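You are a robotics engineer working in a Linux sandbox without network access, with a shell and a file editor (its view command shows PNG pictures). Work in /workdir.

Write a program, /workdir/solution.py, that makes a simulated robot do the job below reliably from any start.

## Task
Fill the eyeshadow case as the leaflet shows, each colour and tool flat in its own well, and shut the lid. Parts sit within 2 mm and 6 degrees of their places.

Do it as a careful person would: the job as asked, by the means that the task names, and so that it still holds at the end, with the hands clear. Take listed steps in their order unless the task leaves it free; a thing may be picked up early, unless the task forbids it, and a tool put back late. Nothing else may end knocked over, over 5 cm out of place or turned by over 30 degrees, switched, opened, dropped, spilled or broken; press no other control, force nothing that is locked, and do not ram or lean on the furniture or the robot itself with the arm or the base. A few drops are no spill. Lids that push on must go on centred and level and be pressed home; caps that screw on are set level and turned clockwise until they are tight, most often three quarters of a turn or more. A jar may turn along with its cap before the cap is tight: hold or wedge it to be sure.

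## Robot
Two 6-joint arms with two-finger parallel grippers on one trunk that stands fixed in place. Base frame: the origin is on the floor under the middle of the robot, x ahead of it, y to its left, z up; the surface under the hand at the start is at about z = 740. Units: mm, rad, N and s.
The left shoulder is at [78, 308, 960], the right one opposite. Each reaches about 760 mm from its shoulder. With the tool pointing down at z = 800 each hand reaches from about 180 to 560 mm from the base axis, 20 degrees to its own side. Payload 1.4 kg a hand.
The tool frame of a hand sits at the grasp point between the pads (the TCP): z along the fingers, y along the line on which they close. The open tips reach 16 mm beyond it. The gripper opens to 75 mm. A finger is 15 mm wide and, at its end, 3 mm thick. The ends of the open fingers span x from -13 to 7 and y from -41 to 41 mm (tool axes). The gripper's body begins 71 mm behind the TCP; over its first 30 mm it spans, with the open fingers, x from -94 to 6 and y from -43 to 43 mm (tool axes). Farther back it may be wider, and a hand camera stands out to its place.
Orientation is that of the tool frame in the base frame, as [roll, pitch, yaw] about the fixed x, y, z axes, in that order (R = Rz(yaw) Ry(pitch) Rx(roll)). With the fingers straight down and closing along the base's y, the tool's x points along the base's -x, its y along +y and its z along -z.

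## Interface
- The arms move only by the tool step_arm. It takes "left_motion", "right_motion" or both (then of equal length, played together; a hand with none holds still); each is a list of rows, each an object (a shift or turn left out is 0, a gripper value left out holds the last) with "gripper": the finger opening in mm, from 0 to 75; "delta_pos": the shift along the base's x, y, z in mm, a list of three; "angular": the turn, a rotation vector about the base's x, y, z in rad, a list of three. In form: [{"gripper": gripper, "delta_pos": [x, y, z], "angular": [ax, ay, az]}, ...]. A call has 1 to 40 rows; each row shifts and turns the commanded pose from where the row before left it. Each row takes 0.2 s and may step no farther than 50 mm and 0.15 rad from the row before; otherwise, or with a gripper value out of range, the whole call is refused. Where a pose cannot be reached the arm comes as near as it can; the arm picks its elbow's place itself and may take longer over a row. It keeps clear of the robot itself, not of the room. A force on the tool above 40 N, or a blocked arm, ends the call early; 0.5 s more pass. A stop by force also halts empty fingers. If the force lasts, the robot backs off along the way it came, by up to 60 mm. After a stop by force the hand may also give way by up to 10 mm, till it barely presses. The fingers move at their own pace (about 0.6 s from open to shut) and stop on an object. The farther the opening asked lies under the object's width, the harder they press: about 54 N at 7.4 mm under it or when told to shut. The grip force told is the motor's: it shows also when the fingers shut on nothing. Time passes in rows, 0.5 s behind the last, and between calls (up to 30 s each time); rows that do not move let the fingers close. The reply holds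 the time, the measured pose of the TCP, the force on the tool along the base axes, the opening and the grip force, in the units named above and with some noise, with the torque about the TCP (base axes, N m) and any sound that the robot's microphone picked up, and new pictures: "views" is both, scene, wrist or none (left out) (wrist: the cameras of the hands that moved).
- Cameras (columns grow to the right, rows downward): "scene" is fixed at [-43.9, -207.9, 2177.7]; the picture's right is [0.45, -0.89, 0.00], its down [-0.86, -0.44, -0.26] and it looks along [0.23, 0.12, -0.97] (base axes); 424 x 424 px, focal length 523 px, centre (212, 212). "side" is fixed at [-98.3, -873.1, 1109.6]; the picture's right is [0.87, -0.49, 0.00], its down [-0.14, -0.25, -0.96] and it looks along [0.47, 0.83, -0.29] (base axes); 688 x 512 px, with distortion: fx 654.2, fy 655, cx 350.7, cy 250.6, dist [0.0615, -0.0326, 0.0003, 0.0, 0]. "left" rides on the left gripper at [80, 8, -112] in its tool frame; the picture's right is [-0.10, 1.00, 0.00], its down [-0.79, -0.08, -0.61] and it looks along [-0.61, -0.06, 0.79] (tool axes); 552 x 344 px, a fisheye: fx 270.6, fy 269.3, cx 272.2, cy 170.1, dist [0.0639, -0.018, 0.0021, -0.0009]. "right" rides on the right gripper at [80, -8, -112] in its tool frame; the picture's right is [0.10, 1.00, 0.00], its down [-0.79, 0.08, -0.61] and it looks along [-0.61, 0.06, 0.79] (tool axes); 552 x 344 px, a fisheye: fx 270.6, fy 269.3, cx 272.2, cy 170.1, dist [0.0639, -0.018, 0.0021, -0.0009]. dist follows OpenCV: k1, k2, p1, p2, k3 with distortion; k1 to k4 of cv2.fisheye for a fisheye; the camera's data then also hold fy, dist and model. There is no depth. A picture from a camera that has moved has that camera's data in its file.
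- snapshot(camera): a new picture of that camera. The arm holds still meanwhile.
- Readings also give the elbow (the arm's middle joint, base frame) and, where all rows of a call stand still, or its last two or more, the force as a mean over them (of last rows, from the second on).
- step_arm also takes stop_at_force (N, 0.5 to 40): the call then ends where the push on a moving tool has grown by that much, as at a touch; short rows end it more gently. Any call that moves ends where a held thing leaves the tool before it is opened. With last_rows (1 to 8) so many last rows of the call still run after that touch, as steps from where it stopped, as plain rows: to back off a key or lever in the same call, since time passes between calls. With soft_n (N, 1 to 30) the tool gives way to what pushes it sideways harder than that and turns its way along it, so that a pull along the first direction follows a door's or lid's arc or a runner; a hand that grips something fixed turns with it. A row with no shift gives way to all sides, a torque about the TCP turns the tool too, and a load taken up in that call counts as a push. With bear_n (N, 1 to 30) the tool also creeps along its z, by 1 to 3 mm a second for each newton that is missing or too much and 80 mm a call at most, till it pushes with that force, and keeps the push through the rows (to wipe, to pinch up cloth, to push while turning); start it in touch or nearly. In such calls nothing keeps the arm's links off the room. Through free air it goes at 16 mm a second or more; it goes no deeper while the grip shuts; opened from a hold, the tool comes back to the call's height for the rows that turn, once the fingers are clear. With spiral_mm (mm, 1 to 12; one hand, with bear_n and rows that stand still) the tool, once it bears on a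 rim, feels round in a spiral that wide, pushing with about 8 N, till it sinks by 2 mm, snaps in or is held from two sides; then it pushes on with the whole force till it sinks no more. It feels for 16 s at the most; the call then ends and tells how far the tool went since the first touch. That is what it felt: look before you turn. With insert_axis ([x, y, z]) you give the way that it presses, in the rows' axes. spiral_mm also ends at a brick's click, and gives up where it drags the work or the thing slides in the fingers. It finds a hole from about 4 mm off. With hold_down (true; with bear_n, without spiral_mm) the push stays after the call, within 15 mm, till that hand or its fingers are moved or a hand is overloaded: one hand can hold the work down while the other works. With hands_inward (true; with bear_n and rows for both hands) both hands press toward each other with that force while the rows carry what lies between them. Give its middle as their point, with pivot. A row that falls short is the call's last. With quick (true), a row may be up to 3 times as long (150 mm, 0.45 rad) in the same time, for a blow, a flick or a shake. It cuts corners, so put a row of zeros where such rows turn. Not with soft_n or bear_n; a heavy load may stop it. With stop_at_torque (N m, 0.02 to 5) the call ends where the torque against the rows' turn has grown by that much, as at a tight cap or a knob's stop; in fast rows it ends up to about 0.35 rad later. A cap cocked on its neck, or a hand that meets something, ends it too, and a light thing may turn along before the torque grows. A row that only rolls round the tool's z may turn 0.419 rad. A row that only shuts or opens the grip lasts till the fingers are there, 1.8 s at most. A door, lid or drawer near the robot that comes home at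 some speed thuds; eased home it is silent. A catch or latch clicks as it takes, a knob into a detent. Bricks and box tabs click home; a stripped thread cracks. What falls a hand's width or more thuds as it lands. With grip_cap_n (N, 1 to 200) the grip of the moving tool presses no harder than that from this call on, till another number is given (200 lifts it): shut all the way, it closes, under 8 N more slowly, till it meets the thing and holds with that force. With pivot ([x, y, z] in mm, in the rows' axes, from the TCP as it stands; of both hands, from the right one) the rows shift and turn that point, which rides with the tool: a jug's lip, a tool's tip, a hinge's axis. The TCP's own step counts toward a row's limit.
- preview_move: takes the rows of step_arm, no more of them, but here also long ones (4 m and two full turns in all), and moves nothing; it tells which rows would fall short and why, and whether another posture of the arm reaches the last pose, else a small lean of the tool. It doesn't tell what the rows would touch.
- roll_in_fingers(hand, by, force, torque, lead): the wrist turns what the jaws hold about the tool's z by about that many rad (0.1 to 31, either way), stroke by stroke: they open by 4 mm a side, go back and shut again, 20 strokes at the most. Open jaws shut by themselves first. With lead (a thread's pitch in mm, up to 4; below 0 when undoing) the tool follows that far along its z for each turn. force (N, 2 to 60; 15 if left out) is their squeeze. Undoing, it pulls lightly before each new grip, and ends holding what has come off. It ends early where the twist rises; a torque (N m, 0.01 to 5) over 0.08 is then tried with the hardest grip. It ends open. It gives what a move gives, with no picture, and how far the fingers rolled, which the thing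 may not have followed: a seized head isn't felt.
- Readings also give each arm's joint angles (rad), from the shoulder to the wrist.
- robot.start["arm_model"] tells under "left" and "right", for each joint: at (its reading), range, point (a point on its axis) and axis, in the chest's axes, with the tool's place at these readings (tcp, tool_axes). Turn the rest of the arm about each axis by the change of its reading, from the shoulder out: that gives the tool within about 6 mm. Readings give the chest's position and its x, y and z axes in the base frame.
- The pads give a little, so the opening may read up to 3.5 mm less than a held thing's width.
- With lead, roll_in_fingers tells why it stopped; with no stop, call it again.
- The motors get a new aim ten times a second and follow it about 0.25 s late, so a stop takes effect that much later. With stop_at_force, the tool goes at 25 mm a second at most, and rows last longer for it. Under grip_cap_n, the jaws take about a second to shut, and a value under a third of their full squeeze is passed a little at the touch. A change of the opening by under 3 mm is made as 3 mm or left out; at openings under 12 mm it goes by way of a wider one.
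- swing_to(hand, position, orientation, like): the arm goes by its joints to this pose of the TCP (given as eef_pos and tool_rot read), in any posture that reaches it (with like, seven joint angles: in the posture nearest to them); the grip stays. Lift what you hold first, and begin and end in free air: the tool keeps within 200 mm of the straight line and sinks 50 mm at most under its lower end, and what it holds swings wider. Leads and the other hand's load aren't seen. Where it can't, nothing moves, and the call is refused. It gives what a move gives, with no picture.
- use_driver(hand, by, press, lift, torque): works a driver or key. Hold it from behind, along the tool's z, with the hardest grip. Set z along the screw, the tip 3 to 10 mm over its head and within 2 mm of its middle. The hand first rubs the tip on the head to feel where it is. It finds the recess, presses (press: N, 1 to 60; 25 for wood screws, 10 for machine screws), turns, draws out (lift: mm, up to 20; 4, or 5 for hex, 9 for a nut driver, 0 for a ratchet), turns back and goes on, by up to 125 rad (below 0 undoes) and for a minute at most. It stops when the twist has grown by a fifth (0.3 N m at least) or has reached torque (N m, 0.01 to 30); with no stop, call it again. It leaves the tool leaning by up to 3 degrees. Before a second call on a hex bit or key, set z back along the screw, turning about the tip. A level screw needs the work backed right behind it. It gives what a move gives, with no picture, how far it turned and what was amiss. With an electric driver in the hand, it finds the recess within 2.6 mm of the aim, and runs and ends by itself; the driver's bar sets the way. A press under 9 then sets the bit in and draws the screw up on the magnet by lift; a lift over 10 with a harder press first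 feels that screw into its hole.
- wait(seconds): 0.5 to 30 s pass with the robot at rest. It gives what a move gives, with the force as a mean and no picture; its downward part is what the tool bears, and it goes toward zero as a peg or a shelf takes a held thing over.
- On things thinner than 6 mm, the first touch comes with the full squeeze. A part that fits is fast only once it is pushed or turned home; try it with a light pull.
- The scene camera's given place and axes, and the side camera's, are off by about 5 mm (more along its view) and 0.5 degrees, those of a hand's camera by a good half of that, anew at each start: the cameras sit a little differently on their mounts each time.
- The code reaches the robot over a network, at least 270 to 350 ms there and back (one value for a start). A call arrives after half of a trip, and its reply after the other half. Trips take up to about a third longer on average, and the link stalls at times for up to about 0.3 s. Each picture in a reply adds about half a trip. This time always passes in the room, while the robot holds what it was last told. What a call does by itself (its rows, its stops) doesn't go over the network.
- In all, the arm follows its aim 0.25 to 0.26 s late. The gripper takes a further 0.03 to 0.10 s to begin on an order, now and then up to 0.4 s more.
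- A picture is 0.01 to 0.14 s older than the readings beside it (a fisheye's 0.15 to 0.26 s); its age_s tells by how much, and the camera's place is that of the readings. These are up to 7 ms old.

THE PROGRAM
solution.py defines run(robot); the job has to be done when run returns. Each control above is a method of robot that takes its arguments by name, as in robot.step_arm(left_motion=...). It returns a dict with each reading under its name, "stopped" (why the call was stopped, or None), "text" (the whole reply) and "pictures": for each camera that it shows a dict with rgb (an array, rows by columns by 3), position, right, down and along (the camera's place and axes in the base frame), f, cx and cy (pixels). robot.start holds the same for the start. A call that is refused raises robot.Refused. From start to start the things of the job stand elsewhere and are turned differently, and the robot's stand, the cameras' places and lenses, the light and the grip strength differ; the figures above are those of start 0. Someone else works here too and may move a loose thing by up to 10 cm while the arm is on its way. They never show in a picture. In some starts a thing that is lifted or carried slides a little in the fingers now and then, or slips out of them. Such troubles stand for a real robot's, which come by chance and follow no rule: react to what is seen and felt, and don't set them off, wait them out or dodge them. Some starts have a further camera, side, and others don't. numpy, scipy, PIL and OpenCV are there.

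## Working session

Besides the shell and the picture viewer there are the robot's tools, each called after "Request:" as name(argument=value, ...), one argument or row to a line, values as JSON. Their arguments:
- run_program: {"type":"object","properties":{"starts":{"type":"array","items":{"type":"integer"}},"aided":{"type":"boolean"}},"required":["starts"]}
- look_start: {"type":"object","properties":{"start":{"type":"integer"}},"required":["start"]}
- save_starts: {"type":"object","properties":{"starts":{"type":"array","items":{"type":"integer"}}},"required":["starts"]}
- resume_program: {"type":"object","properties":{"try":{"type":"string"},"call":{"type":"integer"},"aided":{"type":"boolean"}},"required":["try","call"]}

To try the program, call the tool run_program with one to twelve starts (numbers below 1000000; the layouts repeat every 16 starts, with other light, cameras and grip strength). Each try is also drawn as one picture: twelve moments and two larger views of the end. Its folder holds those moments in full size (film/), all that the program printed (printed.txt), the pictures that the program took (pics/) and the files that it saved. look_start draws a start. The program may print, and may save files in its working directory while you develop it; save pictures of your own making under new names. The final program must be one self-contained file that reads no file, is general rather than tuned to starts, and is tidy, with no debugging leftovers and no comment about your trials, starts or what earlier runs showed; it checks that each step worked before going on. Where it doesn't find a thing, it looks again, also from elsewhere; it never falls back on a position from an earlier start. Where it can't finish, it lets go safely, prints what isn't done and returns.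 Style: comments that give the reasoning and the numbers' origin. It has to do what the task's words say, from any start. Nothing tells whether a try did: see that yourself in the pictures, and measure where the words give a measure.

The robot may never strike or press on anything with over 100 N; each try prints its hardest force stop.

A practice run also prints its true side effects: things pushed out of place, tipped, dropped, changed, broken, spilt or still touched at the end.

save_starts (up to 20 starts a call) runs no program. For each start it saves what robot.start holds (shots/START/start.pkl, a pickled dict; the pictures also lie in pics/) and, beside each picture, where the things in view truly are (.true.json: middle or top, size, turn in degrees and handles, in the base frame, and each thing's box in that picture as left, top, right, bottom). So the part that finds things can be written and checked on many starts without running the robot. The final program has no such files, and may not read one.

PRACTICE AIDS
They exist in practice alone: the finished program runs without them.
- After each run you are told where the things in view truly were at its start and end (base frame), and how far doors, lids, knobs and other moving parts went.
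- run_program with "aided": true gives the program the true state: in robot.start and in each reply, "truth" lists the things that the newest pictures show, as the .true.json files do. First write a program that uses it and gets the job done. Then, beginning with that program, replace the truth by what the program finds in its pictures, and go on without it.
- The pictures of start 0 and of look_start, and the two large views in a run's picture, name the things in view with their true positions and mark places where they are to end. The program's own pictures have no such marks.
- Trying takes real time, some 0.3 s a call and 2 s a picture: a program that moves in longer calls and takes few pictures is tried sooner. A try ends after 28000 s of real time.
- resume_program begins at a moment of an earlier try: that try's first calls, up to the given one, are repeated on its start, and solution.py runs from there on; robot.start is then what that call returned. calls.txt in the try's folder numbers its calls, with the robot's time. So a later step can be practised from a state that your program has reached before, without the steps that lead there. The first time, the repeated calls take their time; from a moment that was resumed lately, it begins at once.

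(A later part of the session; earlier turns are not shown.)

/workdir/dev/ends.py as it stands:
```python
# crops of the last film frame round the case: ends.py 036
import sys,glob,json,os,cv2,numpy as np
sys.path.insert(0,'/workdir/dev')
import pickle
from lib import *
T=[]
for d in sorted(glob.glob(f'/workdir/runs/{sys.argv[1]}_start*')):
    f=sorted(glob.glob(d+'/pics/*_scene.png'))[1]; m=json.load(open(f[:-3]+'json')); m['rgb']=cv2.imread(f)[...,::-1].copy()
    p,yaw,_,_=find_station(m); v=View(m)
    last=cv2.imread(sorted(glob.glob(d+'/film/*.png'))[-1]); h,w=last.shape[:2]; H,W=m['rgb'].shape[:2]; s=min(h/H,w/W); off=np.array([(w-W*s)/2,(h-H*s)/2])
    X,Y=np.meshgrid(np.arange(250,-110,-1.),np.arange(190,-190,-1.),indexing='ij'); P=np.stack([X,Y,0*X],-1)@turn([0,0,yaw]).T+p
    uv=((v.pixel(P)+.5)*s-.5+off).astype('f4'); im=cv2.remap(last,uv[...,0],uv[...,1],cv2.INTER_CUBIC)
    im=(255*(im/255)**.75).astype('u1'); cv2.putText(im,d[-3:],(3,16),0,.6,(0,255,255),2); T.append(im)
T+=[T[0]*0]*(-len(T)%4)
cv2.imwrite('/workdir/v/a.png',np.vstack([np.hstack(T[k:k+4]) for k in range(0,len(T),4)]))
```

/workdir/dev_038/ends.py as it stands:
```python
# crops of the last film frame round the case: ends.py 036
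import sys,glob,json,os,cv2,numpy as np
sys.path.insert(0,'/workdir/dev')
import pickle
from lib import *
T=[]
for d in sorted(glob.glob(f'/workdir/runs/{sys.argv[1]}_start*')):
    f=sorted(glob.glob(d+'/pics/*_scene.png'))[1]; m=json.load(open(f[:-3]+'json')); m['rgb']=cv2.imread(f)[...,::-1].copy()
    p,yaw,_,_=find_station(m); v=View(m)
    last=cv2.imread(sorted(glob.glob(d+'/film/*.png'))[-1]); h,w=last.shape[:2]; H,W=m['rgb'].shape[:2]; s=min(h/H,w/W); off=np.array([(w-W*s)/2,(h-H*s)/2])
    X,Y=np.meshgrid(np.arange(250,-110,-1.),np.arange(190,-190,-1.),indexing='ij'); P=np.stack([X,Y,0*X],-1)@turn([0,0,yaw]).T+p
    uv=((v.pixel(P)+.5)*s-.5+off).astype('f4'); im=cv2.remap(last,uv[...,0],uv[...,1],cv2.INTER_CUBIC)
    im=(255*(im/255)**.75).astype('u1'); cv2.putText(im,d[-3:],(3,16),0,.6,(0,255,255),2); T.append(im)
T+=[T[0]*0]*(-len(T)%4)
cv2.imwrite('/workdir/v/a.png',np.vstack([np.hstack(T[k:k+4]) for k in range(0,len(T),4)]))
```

```bash
cd /workdir && sed -n 2148,2411p solution.py
```

```text
            self.note(view, fit.p, 130)
            return False
        if lift.any():
            self.glide(arm, grip.tool(*grip.found)[0] + back, grip.R)
        touch = grounded(fit) and not on_case
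        if not self.reach_round(grip, fit, view, touch, touch and not direct):
            self.glide(arm, grip.p + back, grip.R)
            return False
        self.grip(arm, grip.width - SQUEEZE)
        self.held = grip
        if self.holding():
            grip.hold(*grip.found, *arm.pose())
            self.feel(self.look(arm), np.array([3, 3, 0.2, 5, 5, 2]))
            self.glide(arm, arm.pose()[0] + back, grip.R)
        if not self.holding():
            self.let_go(shape.slack, back)
            return False
        self.forget(fit.p)
        self.carried.add(fit.name)
        return True

    def holding(self):
        """The pads give, so that the opening reads up to 3.5 mm under the width; empty, they shut by SQUEEZE."""
        return bool(self.held) and -4.2 < self.held.arm.width - self.held.width < 2.5 and self.held.arm.squeeze > 4

    def let_go(self, slack, away):
        """Open the fingers by `slack` beyond the thing's width, and move off."""
        arm = self.held.arm
        p, R = arm.pose()
        self.grip(arm, self.held.width + slack)
        self.held = None
        self.glide(arm, p + away, R)

    def feel(self, view, spread):
        """Measure how the thing sits in the fingers. The pads centre it and square it to themselves."""
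        grip, shape = self.held, self.held.shape
        normal = unit(grip.axes[:, 2] * [1, 0, 1])
        long = unit(np.cross(np.cross(normal, grip.axes[:, 0]), normal))
        if not shape.round:
            long = np.array([0, np.sign(long[1]), 0]) if abs(long[1]) > 0.7 else unit(long * [1, 0, 1])
        p, R = grip.arm.pose()
        at, axes = p + R @ (grip.at * [1, 0, 1]), R @ np.c_[long, np.cross(normal, long), normal]
        grip.hold(at, axes, p, R)
        fit = grip.in_sight() and follow(view, shape, at, axes, (10, 6, 3.5, 2.5), spread, support=0.58)
        if fit:
            grip.hold(fit.p, fit.R, p, R)

    def slide_in(self, entry, name):
        """Dip the held thing into its well and draw it to the wall. False if it does not get there."""
        grip, arm, bias, beyond = self.held, self.held.arm, np.zeros(3), 2.0

        def off():
            """From where it should end: the least and the most way onward to the walls, aside and up."""
            # A picture tells depth least well; what seems to be under the well's floor is nearer to the camera.
            (at, axes), eye = grip.thing(), arm.camera(arm.q)[0]
            sunk = max(0, WELL_Z - grip.shape.hull(at, axes)[:, 2].min())
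            d = (at + sunk * (eye - at) / (eye - at)[2] - entry.pose()[0]) @ case.R
            return (entry.walls @ d).min(), (entry.walls @ d).max(), abs(d @ np.cross(UP, entry.ahead)), d[2]

        drawn = 0
        for _ in range(5):
            p, R = grip.tool(*entry.pose(SHORT))
            miss = self.settle(arm, p + bias, R, beyond)
            if miss is None or not self.holding():
                return False
            bias -= 0.5 * (miss + bias) * [1, 1, 0]
            least, most, aside, up = off()
            if least < -8.5 or most > 0.5 or aside > 2.5 or up > 2.2:
                beyond = min(beyond + 0.7 * max(up, 0), 7)
                continue
            # Under load the links give, so that the readings run ahead: a picture has to tell how far it has come.
            for pull in (2.5, 3.5, 4.5):
                (at, axes), before = grip.thing(), least
                self.drag(arm, at - HEIGHT * axes[:, 2], (entry.pose(-1.5)[0] - at) * [1, 1, 0], 1.2, pull)
                view = self.look(arm)
                if not self.holding():
                    return False
                if self.trim(arm, view, name):
                    self.feel(view, np.array([1, 1, 0.5, 4, 4, 2]))
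                least, most, aside, up = off()
                # It is at the wall, or so near and so firmly stopped that the rest is the picture's error.
                if least > -0.3 or least > -2 and least < before + 0.4 and pull > 3:
                    break
            drawn += 1
            if least > -1 - 1.5 * drawn and most < 2 + drawn and aside < 2 + 0.5 * drawn:
                return True
        return False

    def insert(self, name):
        """Carry the held thing to its well and leave it there. False if it is lost or does not go in."""
        grip, arm = self.held, self.held.arm
        for _ in range(3):
            ways = entries(self.room, grip, name)
            if not ways:
                return False
            p, R = grip.tool(*ways[0].pose(SHORT))
            if not self.travel(arm, p + 17 * UP, R) and self.holding():
                continue
            view = self.holding() and self.look(arm)
            if not self.holding():
                return False
            if not self.trim(arm, view, name):
                self.find_case(arm)
                continue
            # What slides in the fingers slides mostly down.
            self.feel(view, np.array([0.7, 0.7, 2, 5, 5, 2]))
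            ways[0].suit(grip)
            if self.slide_in(ways[0], name):
                self.let_go(10, 26 * UP)
                return True
            if not self.holding():
                return False
        return False

    def put_down(self, fit, name):
        """Set the held thing on a free spot of the board, face up if the hand can turn that far."""
        grip, arm = self.held, self.held.arm
        self.glide(arm, arm.pose()[0] + UP * max(0, 32 - arm.pose()[0][2]), arm.pose()[1])
        fit.flat = False
        ways = lay_downs(self.room, grip, self.spots(fit), landings(fit), most=80)
        if not ways:
            raise Stuck(f"there is no room to set the {fit.name} down")
        _, at, axes = ways[0]
        p, R = grip.tool(at, axes)
        self.travel(arm, p + 24 * UP, R)
        if self.holding():
            self.settle(arm, p, R, beyond=4.0)
            self.expect(fit, name, *grip.thing())
        self.let_go(12, 34 * unit(UP - arm.pose()[1][:, 2]))

    def release(self):
        """Set down what is held right where the hand is."""
        if self.held:
            p, R = self.held.arm.pose()
            X = np.concatenate([p + finger_points(self.held.width) @ R.T, self.held.shape.hull(*self.held.thing())])
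            self.settle(self.held.arm, p - UP * (X[:, 2] - ground(X)).min(), R, beyond=2.0)
            self.let_go(12, 34 * UP)

    def fill(self, name):
        """Bring one thing into its well. Each pass begins with a fresh look, whatever became of the last."""
        last, detour = np.array([60, 240 if SHAPE[name].round else -260, BOARD_Z]), 6.0
        for _ in range(10):
            fit = self.find(name, last)
            last = fit.p
            # What looks like metal while it leans may well be the white or the grey: laid flat, it will show.
            if name in NEUTRAL and 0.26 < fit.tilt < 1.3:
                fit.name = name
            if np.linalg.norm(fit.p - case.seat(name)[0]) < 3 and self.sits(self.busy, fit.sights[-1].view, name):
                return
            cost, grip, direct = self.plan(fit, detour)
            for _ in range(4):
                other = cost > 4.5 and self.hindrance(fit, detour, cost)
                if not other or not self.clear_away(other):
                    break
                cost, grip, direct = self.plan(fit, detour)
            if (grip is None or grip.cost > 3) and fit.flat and self.shove(fit):
                continue
            if grip is None:
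                raise Stuck(f"no hand can take the {name}")
            if not self.take(grip, fit, direct):
                continue
            if direct and self.insert(name):
                if self.sits(grip.arm, self.look(grip.arm), name):
                    return
                last = case.seat(name)[0]
                continue
            if self.holding():
                detour += 6 * grounded(fit)
                self.put_down(fit, name)
            else:
                self.let_go(grip.shape.slack, 20 * UP)
            last = grip.arm.pose()[0] * [1, 1, 0]
            self.note(self.look(grip.arm), last, 60)
        raise Stuck(f"the {name} does not go into its well")

    def check(self):
        """Look once more at each well that counts as filled: later work may have disturbed it."""
        view = None
        for name in sorted(self.room.filled, key=lambda name: WELL[name][1]):
            seat = case.seat(name)[0]
            near = view is not None and np.linalg.norm(view.p - seat) <= 215
            if not near or not seated(self.trim(self.busy, view, name), name):
                view = self.look_at(self.nearer_arm(seat), seat, 160, opening=75)
            self.room.filled.remove(name)
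            self.sits(self.busy, view, name)

    def raise_lid(self, arm):
        """Take the lid's side between open fingers and swing it till it leans forward, where its hinge holds it."""
        out, way = case.R[:, 1] * arm.side, sweep(arm)[1]
        p, R = way[0]
        if self.travel(arm, p - 45 * R[:, 2] + 20 * out, R, STRADDLE) and self.glide(arm, p, R):
            self.send(arm, arm.paced([arm.nearest(*pose) for pose in way[1:]], 12), still=2, learn=0)
        # The rubber pad would drag lid and case along, so it first backs off the lid.
        p, R = arm.pose()
        self.glide(arm, p + 22 * case.R[:, 0], R, 8)
        self.glide(arm, p + 22 * case.R[:, 0] + 50 * out + 15 * UP, R, 10)

    def press_lid(self, arm):
        """Follow the lid down with shut fingers and press it home. They come down where no pan or tool is under it."""
        def over(angle, lift=0.0):
            # While the lid is high, a slanting hand only clears its edge if the tips are near that edge.
            radial = (135 + 12 * np.sin(angle)) * np.array([-np.cos(angle), 0, np.sin(angle)])
            tip = case.pose(HINGE + radial + [0, 42.3 * arm.side, lift], SEATED)[0]
            poses = [tool_axes(arm.bearing(tip), rad(pitch)) for pitch in range(65, -1, -5)]
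            return min(((tip - TIP * R[:, 2], R) for R in poses), key=lambda pose: arm.effort(*pose))

        arm.opening, behind = 0.0, rad(104)
        p, R = over(behind, 55)
        approach = [(np.r_[arm.pose()[0][:2], p[2]], R), (p, R), over(behind)]
        self.send(arm, arm.paced([arm.nearest(*pose) for pose in approach], 35), still=1)
        arc = [over(angle) for angle in np.linspace(behind, rad(8), 12)[1:]]
        self.send(arm, arm.paced([arm.nearest(*pose) for pose in arc], 10), still=1, learn=0)
        # The arm gives 2.5 mm for each newton, so this presses with some 12 N.
        p, R = over(0.0)
        self.send(arm, arm.paced([arm.nearest(p - 25 * UP, R)], 5), still=2, learn=0)
        height = (arm.pose()[0] + TIP * arm.pose()[1][:, 2])[2]
        self.glide(arm, p + 45 * UP, R)
        return height

    def shut(self):
        """Work the lid till it has clicked home, or bears the fingertips at its shut height of 10 mm."""
        self.clicked = False
        for arm in sorted(self.arms, key=lambda arm: sweep(arm)[0]) * 2:
            arm.errors = arm.learnt.copy()
            if not self.trim(arm, self.look_at(arm, case.pose([0, 60 * arm.side, 0], SEATED)[0], 200, opening=60)):
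                self.find_case(arm)
            self.raise_lid(arm)
            if 7.5 < self.press_lid(arm) < 13 or self.clicked:
                self.room.lid_open = False
                return

    def do(self):
        """Fill all wells and shut the lid. What will not go in at first may do so once the board is emptier."""
        self.set_up()
        for _ in range(3):
            for name in ORDER:
                try:
                    if name not in self.room.filled:
                        self.fill(name)
                except (Stuck, self.robot.Refused) as why:
                    print(f"The {name} has to wait: {why}.")
                    self.release()
            self.check()
            if len(self.room.filled) == len(WELL):
                self.shut()
                return

    def report(self):
        missing = [name for name in ORDER if not self.room or name not in self.room.filled]
        if missing:
            return "Not done: the lid is open, and these are not in their wells: " + ", ".join(missing) + "."
        return "Not done: the lid is not shut." if self.room.lid_open else "The case is filled and shut."


def run(robot):
    job = Job(robot)
    try:
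        job.do()
    except (Stuck, robot.Refused) as why:
        print(f"Stopped: {why}.")
        job.release()
    if job.busy:
        job.park(job.busy)
    print(job.report())
```

```bash
cd /workdir && cat > /tmp/m.py <<'E'
import glob,cv2,numpy as np
T=[]
for d in sorted(glob.glob('runs/040_start*')):
    f=[x for x in sorted(glob.glob(d+'/pics/*.png'),key=lambda s:int(s.split('/')[-1].split('_')[0])) if 'left' in x or 'right' in x][-1]
    im=cv2.imread(f); im=(255*(im/255)**.7).astype('u1'); cv2.putText(im,d[-3:]+' '+f.split('/')[-1],(3,16),0,.6,(0,255,255),2); T.append(im)
cv2.imwrite('v/a.png',np.vstack([np.hstack(T[k:k+3]) for k in range(0,12,3)]))
E
python3 /tmp/m.py
```

```text
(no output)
```

View /workdir/v/a.png

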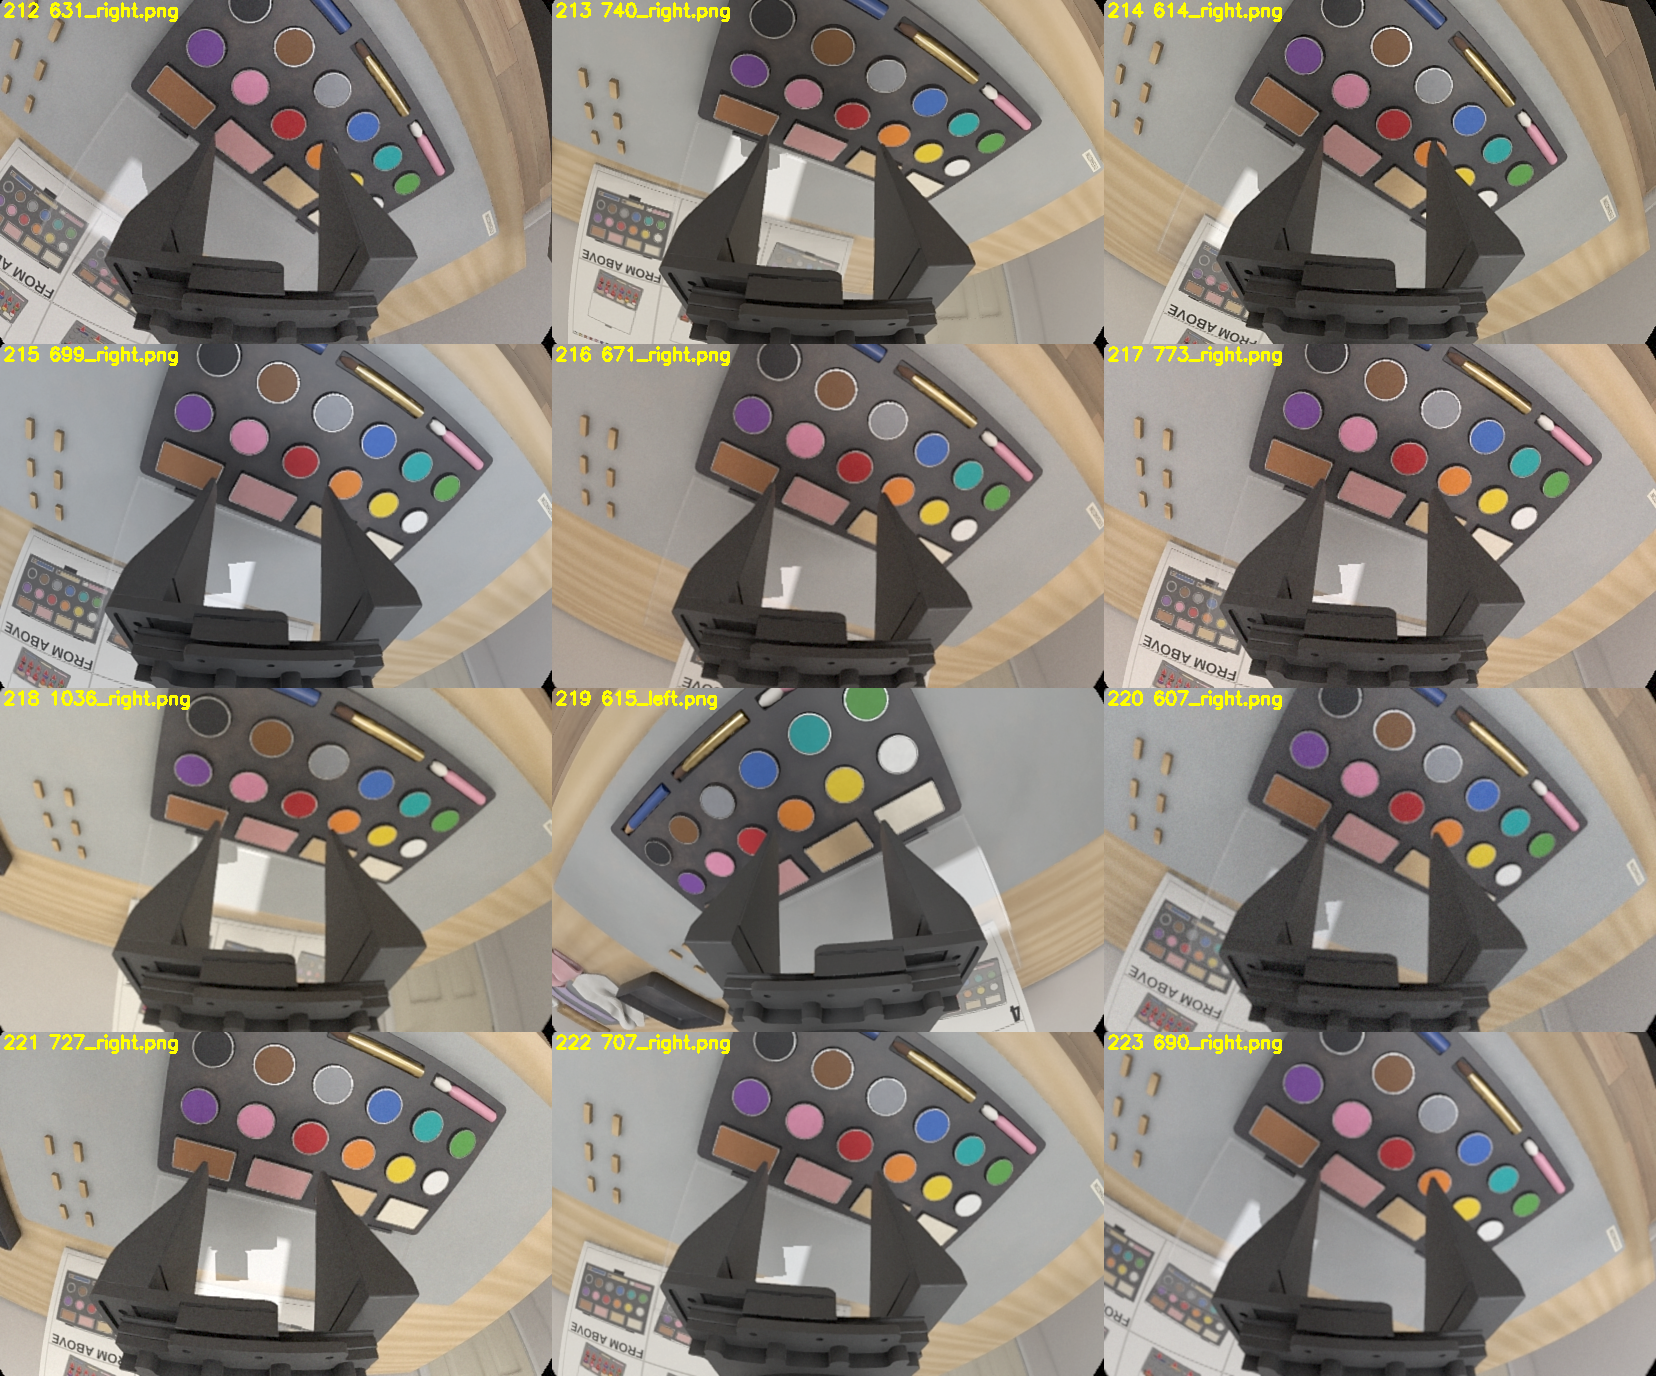

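```bash
cd /workdir && grep -n -E "Stick\(|^SLOT|^WELL|^CASE|^HEIGHT|^WELL_Z|^SHAPE" solution.py | cut -c1-200; grep -n "def seated" -A32 solution.py; grep -n "def sits" -A32 solution.py; grep -n "^class Stick" -A30 solution.py
```

```text
254:CASE = np.array([80.4, 134.75])  # half sizes
256:WELL_Z, REST_Z, BOARD_Z, TABLE_Z = -3.8, -2.3, -7.6, -19.6
258:HEIGHT = 9.0  # of pans and tools alike
341:class Stick(Shape):
376:TOOLS = {"applicator": Stick([(-36.4, 4.65), (13, 4.75), (19.7, 3.3)], (2.7, -4.5, 1.8)),
377:         "brush": Stick([(-36.3, 4.2), (10, 4.3), (25, 3.6)], (-1.4, 5.2, -3.8)),
378:         "pencil": Stick([(-36.3, 4.1), (19.5, 4.1)], (-2.6, 0, 2.6))}
388:SHAPE = {name: shape for shape, _, _, row in ROWS for name in row} | TOOLS
391:WELL = {name: np.array([x, pitch * ((len(row) - 1) / 2 - k), WELL_Z + HEIGHT])
1961:def seated(view, name):
1962-    """A thing at its well, in a view that is relative to the case; None if it does not show there."""
1963-    fit = view and follow(view, SHAPE[name], WELL[name], SEATED, (7, 4, 2.5), AT_WELL, floor=WELL_Z, dark=True)
1964-    return fit if fit and fit.sights[0].shown > 0.6 and may_be(fit, name) else None
1965-
1966-
1967-def misplaced(fit, name):
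1968-    """By how many mm a thing at its well is higher at one side, or off the middle.
1969-
1970-    A pan that is not home shows it by its tilt, a tool, whose thin tip can overhang the rim, by its place; so the
1971-    other measure is given some grace.
1972-    """
1973-    rise, off = np.ptp(fit.shape.corners @ fit.R[2]), np.linalg.norm((fit.p - WELL[name])[:2])
1974-    return max(rise - 0.9, off) if fit.shape.tool else max(rise, off - 0.7)
1975-
1976-
1977-# ---------------------------------------------------------------- the job
1978-
1979-SQUEEZE = 6.0  # mm under a thing's width: some 35 N
1980-OVERSHOOT = 1.3  # mm by which the readings run on when the fingertips press on the ground
1981-# The leaflet's steps: tools and deep pans, then round pans. Of these, the two that look like bare metal go first.
1982-ORDER = sorted(WELL, key=lambda name: (SHAPE[name].round, name not in NEUTRAL))
1983-
1984-
1985-class Job(Finder):
1986-    """The steps of the job, each checked by a picture or a reading."""
1987-
1988-    def __init__(self, robot):
1989-        super().__init__(robot)
1990-        self.held = None  # the grip on what is in the fingers
1991-        self.missed = []  # tool poses that have been tried
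1992-
1993-    def spots(self, fit):
1929:    def sits(self, arm, view, name):
1930-        """Whether a thing lies in its well, by this picture and, if that leaves it open, by more from other sides.
1931-
1932-        In the well it has 1 mm of play. With an edge on the rim it would be 3.8 mm higher at that side.
1933-        """
1934-        shape, sights, eyes = SHAPE[name], [], []
1935-        while True:
1936-            near = self.trim(arm, view, name)
1937-            fit = seated(near, name)
1938-            if fit:
1939-                sights += fit.sights
1940-                amiss = misplaced(Fit(shape, sights, WELL[name], SEATED, AT_WELL, WELL_Z, 0.4, steady=True), name)
1941-                # One picture cannot tell a raised end of a tool from one that lies aside.
1942-                if len(sights) > shape.tool and amiss < 1.5 + 0.2 * len(sights):
1943-                    self.forget(case.seat(name)[0])
1944-                    self.room.filled.append(name)
1945-                    return True
1946-                if len(sights) > shape.tool and amiss > 5 - len(sights):
1947-                    return False
1948-            eyes.append(view.p)
1949-            # If even a picture taken for the purpose does not show the case at its place, it has been pushed.
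1950-            if len(eyes) == 2 and not near:
1951-                self.find_case(arm)
1952-            elif len(eyes) >= 2 + bool(sights):
1953-                return False
1954-            view = self.look_at(arm, case.seat(name)[0], 150, facing=[unit([-0.6, 0, 1])] * shape.tool, avoid=eyes,
1955-                                opening=max(arm.opening, 45))
1956-
1957-
1958-AT_WELL = np.array([3, 3, 3, 12, 12, 4])
1959-
1960-
1961-def seated(view, name):
341:class Stick(Shape):
342-    """A tool: a round handle and a tip, posed like a long pan that just encloses it, with x toward the tip.
343-
344-    `handle` gives the radius along the handle, and `tint` the weights of red, green and blue that set it off
345-    from the board, the case, the wood and its own tip.
346-    """
347-    tool = True
348-    slack, bare = 13.0, 0.5
349-
350-    def __init__(self, handle, tint):
351-        super().__init__((72.5, HEIGHT), 0, (74.3, 11.2))
352-        self.stations, self.radii = np.array(handle, float).T
353-        self.tint = np.array(tint, np.float32)
354-
355-    def outline(self, eye):
356-        """The handle's sides and ends as seen from a place, all in the tool's own frame."""
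357-        x, axis = np.eye(3)[0], -UP * HEIGHT / 2
358-        toward = unit((eye - axis) * [0, 1, 1])
359-        aside = np.cross(x, toward)
360-        rows = [[axis + s * x + way * aside * np.interp(s, self.stations, self.radii), x, way * aside]
361-                for way in (-1, 1) for s in np.linspace(self.stations[0] + 2, self.stations[-1] - 2, 16)]
362-        # The butt shows the far half of its rim to an eye behind it; the tip hides the far half of the other end.
363-        for k, way, half in ((0, -1, np.sign(eye[0] - self.stations[0])), (-1, 1, 1)):
364-            for a in np.linspace(-0.55, 0.55, 5):
365-                out = half * toward * np.cos(a) + aside * np.sin(a)
366-                rows.append([axis + self.stations[k] * x + self.radii[k] * out, np.cross(x, out), way * x])
367-        return np.array(rows)
368-
369-    def tinge(self, view):
370-        """A picture in which the handle has about 1 and grey things 0, whatever the shade."""
371-        tinge = (view.rgb / view.board) @ self.tint / (view.grey / view.board.mean() + 0.5)
```

Request:
run_program(
  starts=[224,225,226,227],
)

```text
start 224: the program ran to its end; ended at 1751 s after 669 calls; force stops 0; side effects: none; picture: runs/041_start224/film.png
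truly, at the start (base frame, mm): white eyeshadow pan middle [409.0, 74.0, 756.0], turned -85.0 degrees; yellow eyeshadow pan middle [584.0, 82.0, 756.0], turned 83.0 degrees; orange eyeshadow pan middle [306.0, 136.0, 756.0], turned -116.0 degrees; red eyeshadow pan middle [473.0, 132.0, 756.0], turned -11.0 degrees; pink eyeshadow pan middle [459.0, 210.0, 756.0], turned -121.0 degrees; purple eyeshadow pan middle [583.0, 199.0, 756.0], turned 98.0 degrees; green eyeshadow pan middle [473.0, 74.0, 756.0], turned 26.0 degrees; teal eyeshadow pan middle [361.0, 93.0, 756.0], turned 172.0 degrees; blue eyeshadow pan middle [288.0, 212.0, 756.0], turned 119.0 degrees; grey eyeshadow pan middle [548.0, 154.0, 756.0], turned 86.0 degrees; brown eyeshadow pan middle [271.0, 28.0, 751.0], turned 13.0 degrees; black eyeshadow pan middle [409.0, 170.0, 756.0], turned -106.0 degrees; deep pearl pan middle [290.0, -457.0, 754.0], turned 44.0 degrees; deep champagne pan middle [358.0, -453.0, 755.0], turned 158.0 degrees; deep rose pan middle [351.0, -350.0, 756.0], turned 84.0 degrees; deep bronze pan middle [447.0, -443.0, 756.0], turned -169.0 degrees
truly, at the end (base frame, mm): white eyeshadow pan middle [402.0, -3.0, 760.0], turned -141.0 degrees; yellow eyeshadow pan middle [401.0, -45.0, 760.0], turned 80.0 degrees; orange eyeshadow pan middle [401.0, -87.0, 760.0], turned -130.0 degrees; red eyeshadow pan middle [401.0, -129.0, 760.0], turned -42.0 degrees; pink eyeshadow pan middle [401.0, -171.0, 760.0], turned -149.0 degrees; purple eyeshadow pan middle [401.0, -214.0, 760.0], turned 36.0 degrees; green eyeshadow pan middle [358.0, -3.0, 760.0], turned 55.0 degrees; teal eyeshadow pan middle [358.0, -45.0, 760.0], turned 157.0 degrees; blue eyeshadow pan middle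 [358.0, -87.0, 760.0], turned 102.0 degrees; grey eyeshadow pan middle [358.0, -129.0, 760.0], turned 47.0 degrees; brown eyeshadow pan middle [358.0, -171.0, 760.0], turned 7.0 degrees; black eyeshadow pan middle [358.0, -213.0, 760.0], turned -176.0 degrees; deep pearl pan middle [444.0, -14.0, 760.0], turned 90.0 degrees; deep champagne pan middle [444.0, -77.0, 760.0], turned -90.0 degrees; deep rose pan middle [444.0, -140.0, 760.0], turned 90.0 degrees; deep bronze pan middle [443.0, -203.0, 760.0], turned -90.0 degrees
The case is filled and shut.

start 225: the program ran to its end; ended at 1945 s after 712 calls; force stops 1, the hardest at 40 N; side effects: none; picture: runs/041_start225/film.png
truly, at the start (base frame, mm): white eyeshadow pan middle [409.0, 74.0, 756.0], turned -85.0 degrees; yellow eyeshadow pan middle [537.0, 190.0, 756.0], turned 63.0 degrees; orange eyeshadow pan middle [412.0, 239.0, 751.0], turned -77.0 degrees; red eyeshadow pan middle [473.0, 132.0, 756.0], turned -11.0 degrees; pink eyeshadow pan middle [585.0, 236.0, 752.0], turned -179.0 degrees; purple eyeshadow pan middle [700.0, 131.0, 745.0], turned 60.0 degrees; green eyeshadow pan middle [473.0, 74.0, 756.0], turned 26.0 degrees; teal eyeshadow pan middle [293.0, 79.0, 756.0], turned 80.0 degrees; blue eyeshadow pan middle [338.0, 240.0, 751.0], turned 105.0 degrees; grey eyeshadow pan middle [589.0, 52.0, 756.0], turned -122.0 degrees; brown eyeshadow pan middle [363.0, 194.0, 756.0], turned -105.0 degrees; black eyeshadow pan middle [290.0, 128.0, 756.0], turned 22.0 degrees; deep pearl pan middle [424.0, -288.0, 756.0], turned -67.0 degrees; deep champagne pan middle [415.0, -456.0, 752.0], turned -177.0 degrees; deep rose pan middle [421.0, -364.0, 756.0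], turned -177.0 degrees; deep bronze pan middle [269.0, -287.0, 754.0], turned 91.0 degrees
truly, at the end (base frame, mm): white eyeshadow pan middle [404.0, -3.0, 760.0], turned -79.0 degrees; yellow eyeshadow pan middle [403.0, -45.0, 760.0], turned -44.0 degrees; orange eyeshadow pan middle [403.0, -87.0, 760.0], turned 149.0 degrees; red eyeshadow pan middle [403.0, -129.0, 760.0], turned -40.0 degrees; pink eyeshadow pan middle [402.0, -171.0, 760.0], turned -98.0 degrees; purple eyeshadow pan middle [402.0, -213.0, 760.0], turned 12.0 degrees; green eyeshadow pan middle [360.0, -2.0, 760.0], turned 14.0 degrees; teal eyeshadow pan middle [360.0, -45.0, 760.0], turned 75.0 degrees; blue eyeshadow pan middle [360.0, -87.0, 760.0], turned -18.0 degrees; grey eyeshadow pan middle [360.0, -128.0, 760.0], turned -109.0 degrees; brown eyeshadow pan middle [360.0, -170.0, 760.0], turned -143.0 degrees; black eyeshadow pan middle [359.0, -213.0, 760.0], turned -55.0 degrees; deep pearl pan middle [447.0, -13.0, 760.0], turned 89.0 degrees; deep champagne pan middle [446.0, -77.0, 760.0], turned -90.0 degrees; deep rose pan middle [445.0, -139.0, 760.0], turned -90.0 degrees; deep bronze pan middle [445.0, -203.0, 760.0], turned 90.0 degrees
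The case is filled and shut.

start 226: the program ran to its end; ended at 2427 s after 869 calls; force stops 0; side effects: none; picture: runs/041_start226/film.png
truly, at the start (base frame, mm): white eyeshadow pan middle [603.0, 341.0, 750.0], turned 63.0 degrees; yellow eyeshadow pan middle [759.0, 239.0, 745.0], turned 172.0 degrees; orange eyeshadow pan middle [505.0, 337.0, 752.0], turned -97.0 degrees; red eyeshadow pan middle [348.0, 259.0, 756.0], turned -107.0 degrees; pink eyeshadow pan middle [520.0, 173.0, 756.0], turned 110.0 degrees; purple eyeshadow pan middle [641.0, 157.0, 756.0], turned -179.0 degrees; green eyeshadow pan middle [324.0, 166.0, 752.0], turned 165.0 degrees; teal eyeshadow pan middle [513.0, 239.0, 756.0], turned 62.0 degrees; blue eyeshadow pan middle [439.0, 329.0, 756.0], turned -113.0 degrees; grey eyeshadow pan middle [628.0, 209.0, 756.0], turned 43.0 degrees; brown eyeshadow pan middle [406.0, 270.0, 756.0], turned -134.0 degrees; black eyeshadow pan middle [459.0, 232.0, 756.0], turned -122.0 degrees; deep pearl pan middle [482.0, -278.0, 756.0], turned 173.0 degrees; deep champagne pan middle [490.0, -331.0, 756.0], turned -11.0 degrees; deep rose pan middle [407.0, -279.0, 756.0], turned 72.0 degrees; deep bronze pan middle [321.0, -23.0, 753.0], turned -180.0 degrees
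truly, at the end (base frame, mm): white eyeshadow pan middle [455.0, 96.0, 760.0], turned -149.0 degrees; yellow eyeshadow pan middle [454.0, 54.0, 760.0], turned 165.0 degrees; orange eyeshadow pan middle [453.0, 13.0, 760.0], turned -121.0 degrees; red eyeshadow pan middle [452.0, -30.0, 760.0], turned -141.0 degrees; pink eyeshadow pan middle [451.0, -72.0, 760.0], turned 80.0 degrees; purple eyeshadow pan middle [450.0, -113.0, 760.0], turned -168.0 degrees; green eyeshadow pan middle [412.0, 97.0, 760.0], turned -176.0 degrees; teal eyeshadow pan middle [410.0, 56.0, 760.0], turned 33.0 degrees; blue eyeshadow pan middle [410.0, 14.0, 760.0], turned -113.0 degrees; grey eyeshadow pan middle [409.0, -28.0, 760.0], turned 8.0 degrees; brown eyeshadow pan middle [408.0, -70.0, 760.0], turned -84.0 degrees; black eyeshadow pan middle [407.0, -113.0, 760.0], turned -163.0 degrees; deep pearl pan middle [497.0, 86.0, 760.0], turned -91.0 degrees; deep champagne pan middle [496.0, 22.0, 760.0], turned 89.0 degrees; deep rose pan middle [495.0, -41.0, 760.0], turned 89.0 degrees; deep bronze pan middle [493.0, -104.0, 760.0], turned -92.0 degrees
The champagne has to wait: the champagne is not to be seen.
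The case is filled and shut.

start 227: the program ran to its end; ended at 1796 s after 640 calls; force stops 0; side effects: none; picture: runs/041_start227/film.png
truly, at the start (base frame, mm): white eyeshadow pan middle [225.0, 60.0, 753.0], turned 155.0 degrees; yellow eyeshadow pan middle [622.0, 207.0, 745.0], turned -6.0 degrees; orange eyeshadow pan middle [239.0, 178.0, 756.0], turned -39.0 degrees; red eyeshadow pan middle [444.0, 171.0, 756.0], turned -94.0 degrees; pink eyeshadow pan middle [338.0, 183.0, 756.0], turned 20.0 degrees; purple eyeshadow pan middle [484.0, 247.0, 756.0], turned -126.0 degrees; green eyeshadow pan middle [429.0, 236.0, 756.0], turned 46.0 degrees; teal eyeshadow pan middle [421.0, 104.0, 756.0], turned -91.0 degrees; blue eyeshadow pan middle [378.0, 290.0, 753.0], turned 4.0 degrees; grey eyeshadow pan middle [557.0, 249.0, 756.0], turned 128.0 degrees; brown eyeshadow pan middle [303.0, 261.0, 756.0], turned -176.0 degrees; black eyeshadow pan middle [225.0, 288.0, 751.0], turned 6.0 degrees; deep pearl pan middle [255.0, -371.0, 756.0], turned -165.0 degrees; deep champagne pan middle [349.0, -395.0, 756.0], turned 80.0 degrees; deep rose pan middle [238.0, -243.0, 756.0], turned -131.0 degrees; deep bronze pan middle [220.0, -98.0, 753.0], turned -129.0 degrees
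truly, at the end (base frame, mm): white eyeshadow pan middle [351.0, 47.0, 760.0], turned -163.0 degrees; yellow eyeshadow pan middle [351.0, 5.0, 760.0], turned -57.0 degrees; orange eyeshadow pan middle [351.0, -37.0, 760.0], turned -55.0 degrees; red eyeshadow pan middle [351.0, -79.0, 760.0], turned -128.0 degrees; pink eyeshadow pan middle [351.0, -121.0, 760.0], turned -12.0 degrees; purple eyeshadow pan middle [351.0, -163.0, 760.0], turned -176.0 degrees; green eyeshadow pan middle [308.0, 47.0, 760.0], turned 12.0 degrees; teal eyeshadow pan middle [307.0, 5.0, 760.0], turned -82.0 degrees; blue eyeshadow pan middle [308.0, -37.0, 760.0], turned -63.0 degrees; grey eyeshadow pan middle [307.0, -79.0, 760.0], turned 123.0 degrees; brown eyeshadow pan middle [308.0, -122.0, 760.0], turned 133.0 degrees; black eyeshadow pan middle [308.0, -163.0, 760.0], turned 11.0 degrees; deep pearl pan middle [394.0, 37.0, 760.0], turned -90.0 degrees; deep champagne pan middle [394.0, -27.0, 760.0], turned 90.0 degrees; deep rose pan middle [394.0, -90.0, 760.0], turned -90.0 degrees; deep bronze pan middle [393.0, -153.0, 760.0], turned -90.0 degrees
The case is filled and shut.
```

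```bash
cd /workdir && python3 dev/ends.py 041 && cp v/a.png v/e.png && cat > /tmp/m.py <<'E'
import glob,cv2,numpy as np
T=[]
for d in sorted(glob.glob('runs/041_start*')):
    f=[x for x in sorted(glob.glob(d+'/pics/*.png'),key=lambda s:int(s.split('/')[-1].split('_')[0])) if 'left' in x or 'right' in x][-1]
    im=cv2.imread(f); im=(255*(im/255)**.7).astype('u1'); cv2.putText(im,d[-3:]+' '+f.split('/')[-1],(3,16),0,.6,(0,255,255),2); T.append(im)
a=np.vstack([np.hstack(T[k:k+2]) for k in range(0,4,2)]); e=cv2.imread('v/e.png'); a=cv2.resize(a,(e.shape[1],a.shape[0]*e.shape[1]//a.shape[1]))
cv2.imwrite('v/a.png',np.vstack([e,a]))
E
python3 /tmp/m.py; grep -v "step_arm$" runs/041_start225/calls.txt | awk '{print $4,$5,$6,$7,$8}' | sort | uniq -c; cat runs/041_start225/printed.txt; ls runs/041_start225/pics | wc -l; cat runs/041_start226/pics/100_right.json 2>/dev/null | head -30
```

```text
      1 snapshot    
     28 swing_to    
The case is filled and shut.
524
```

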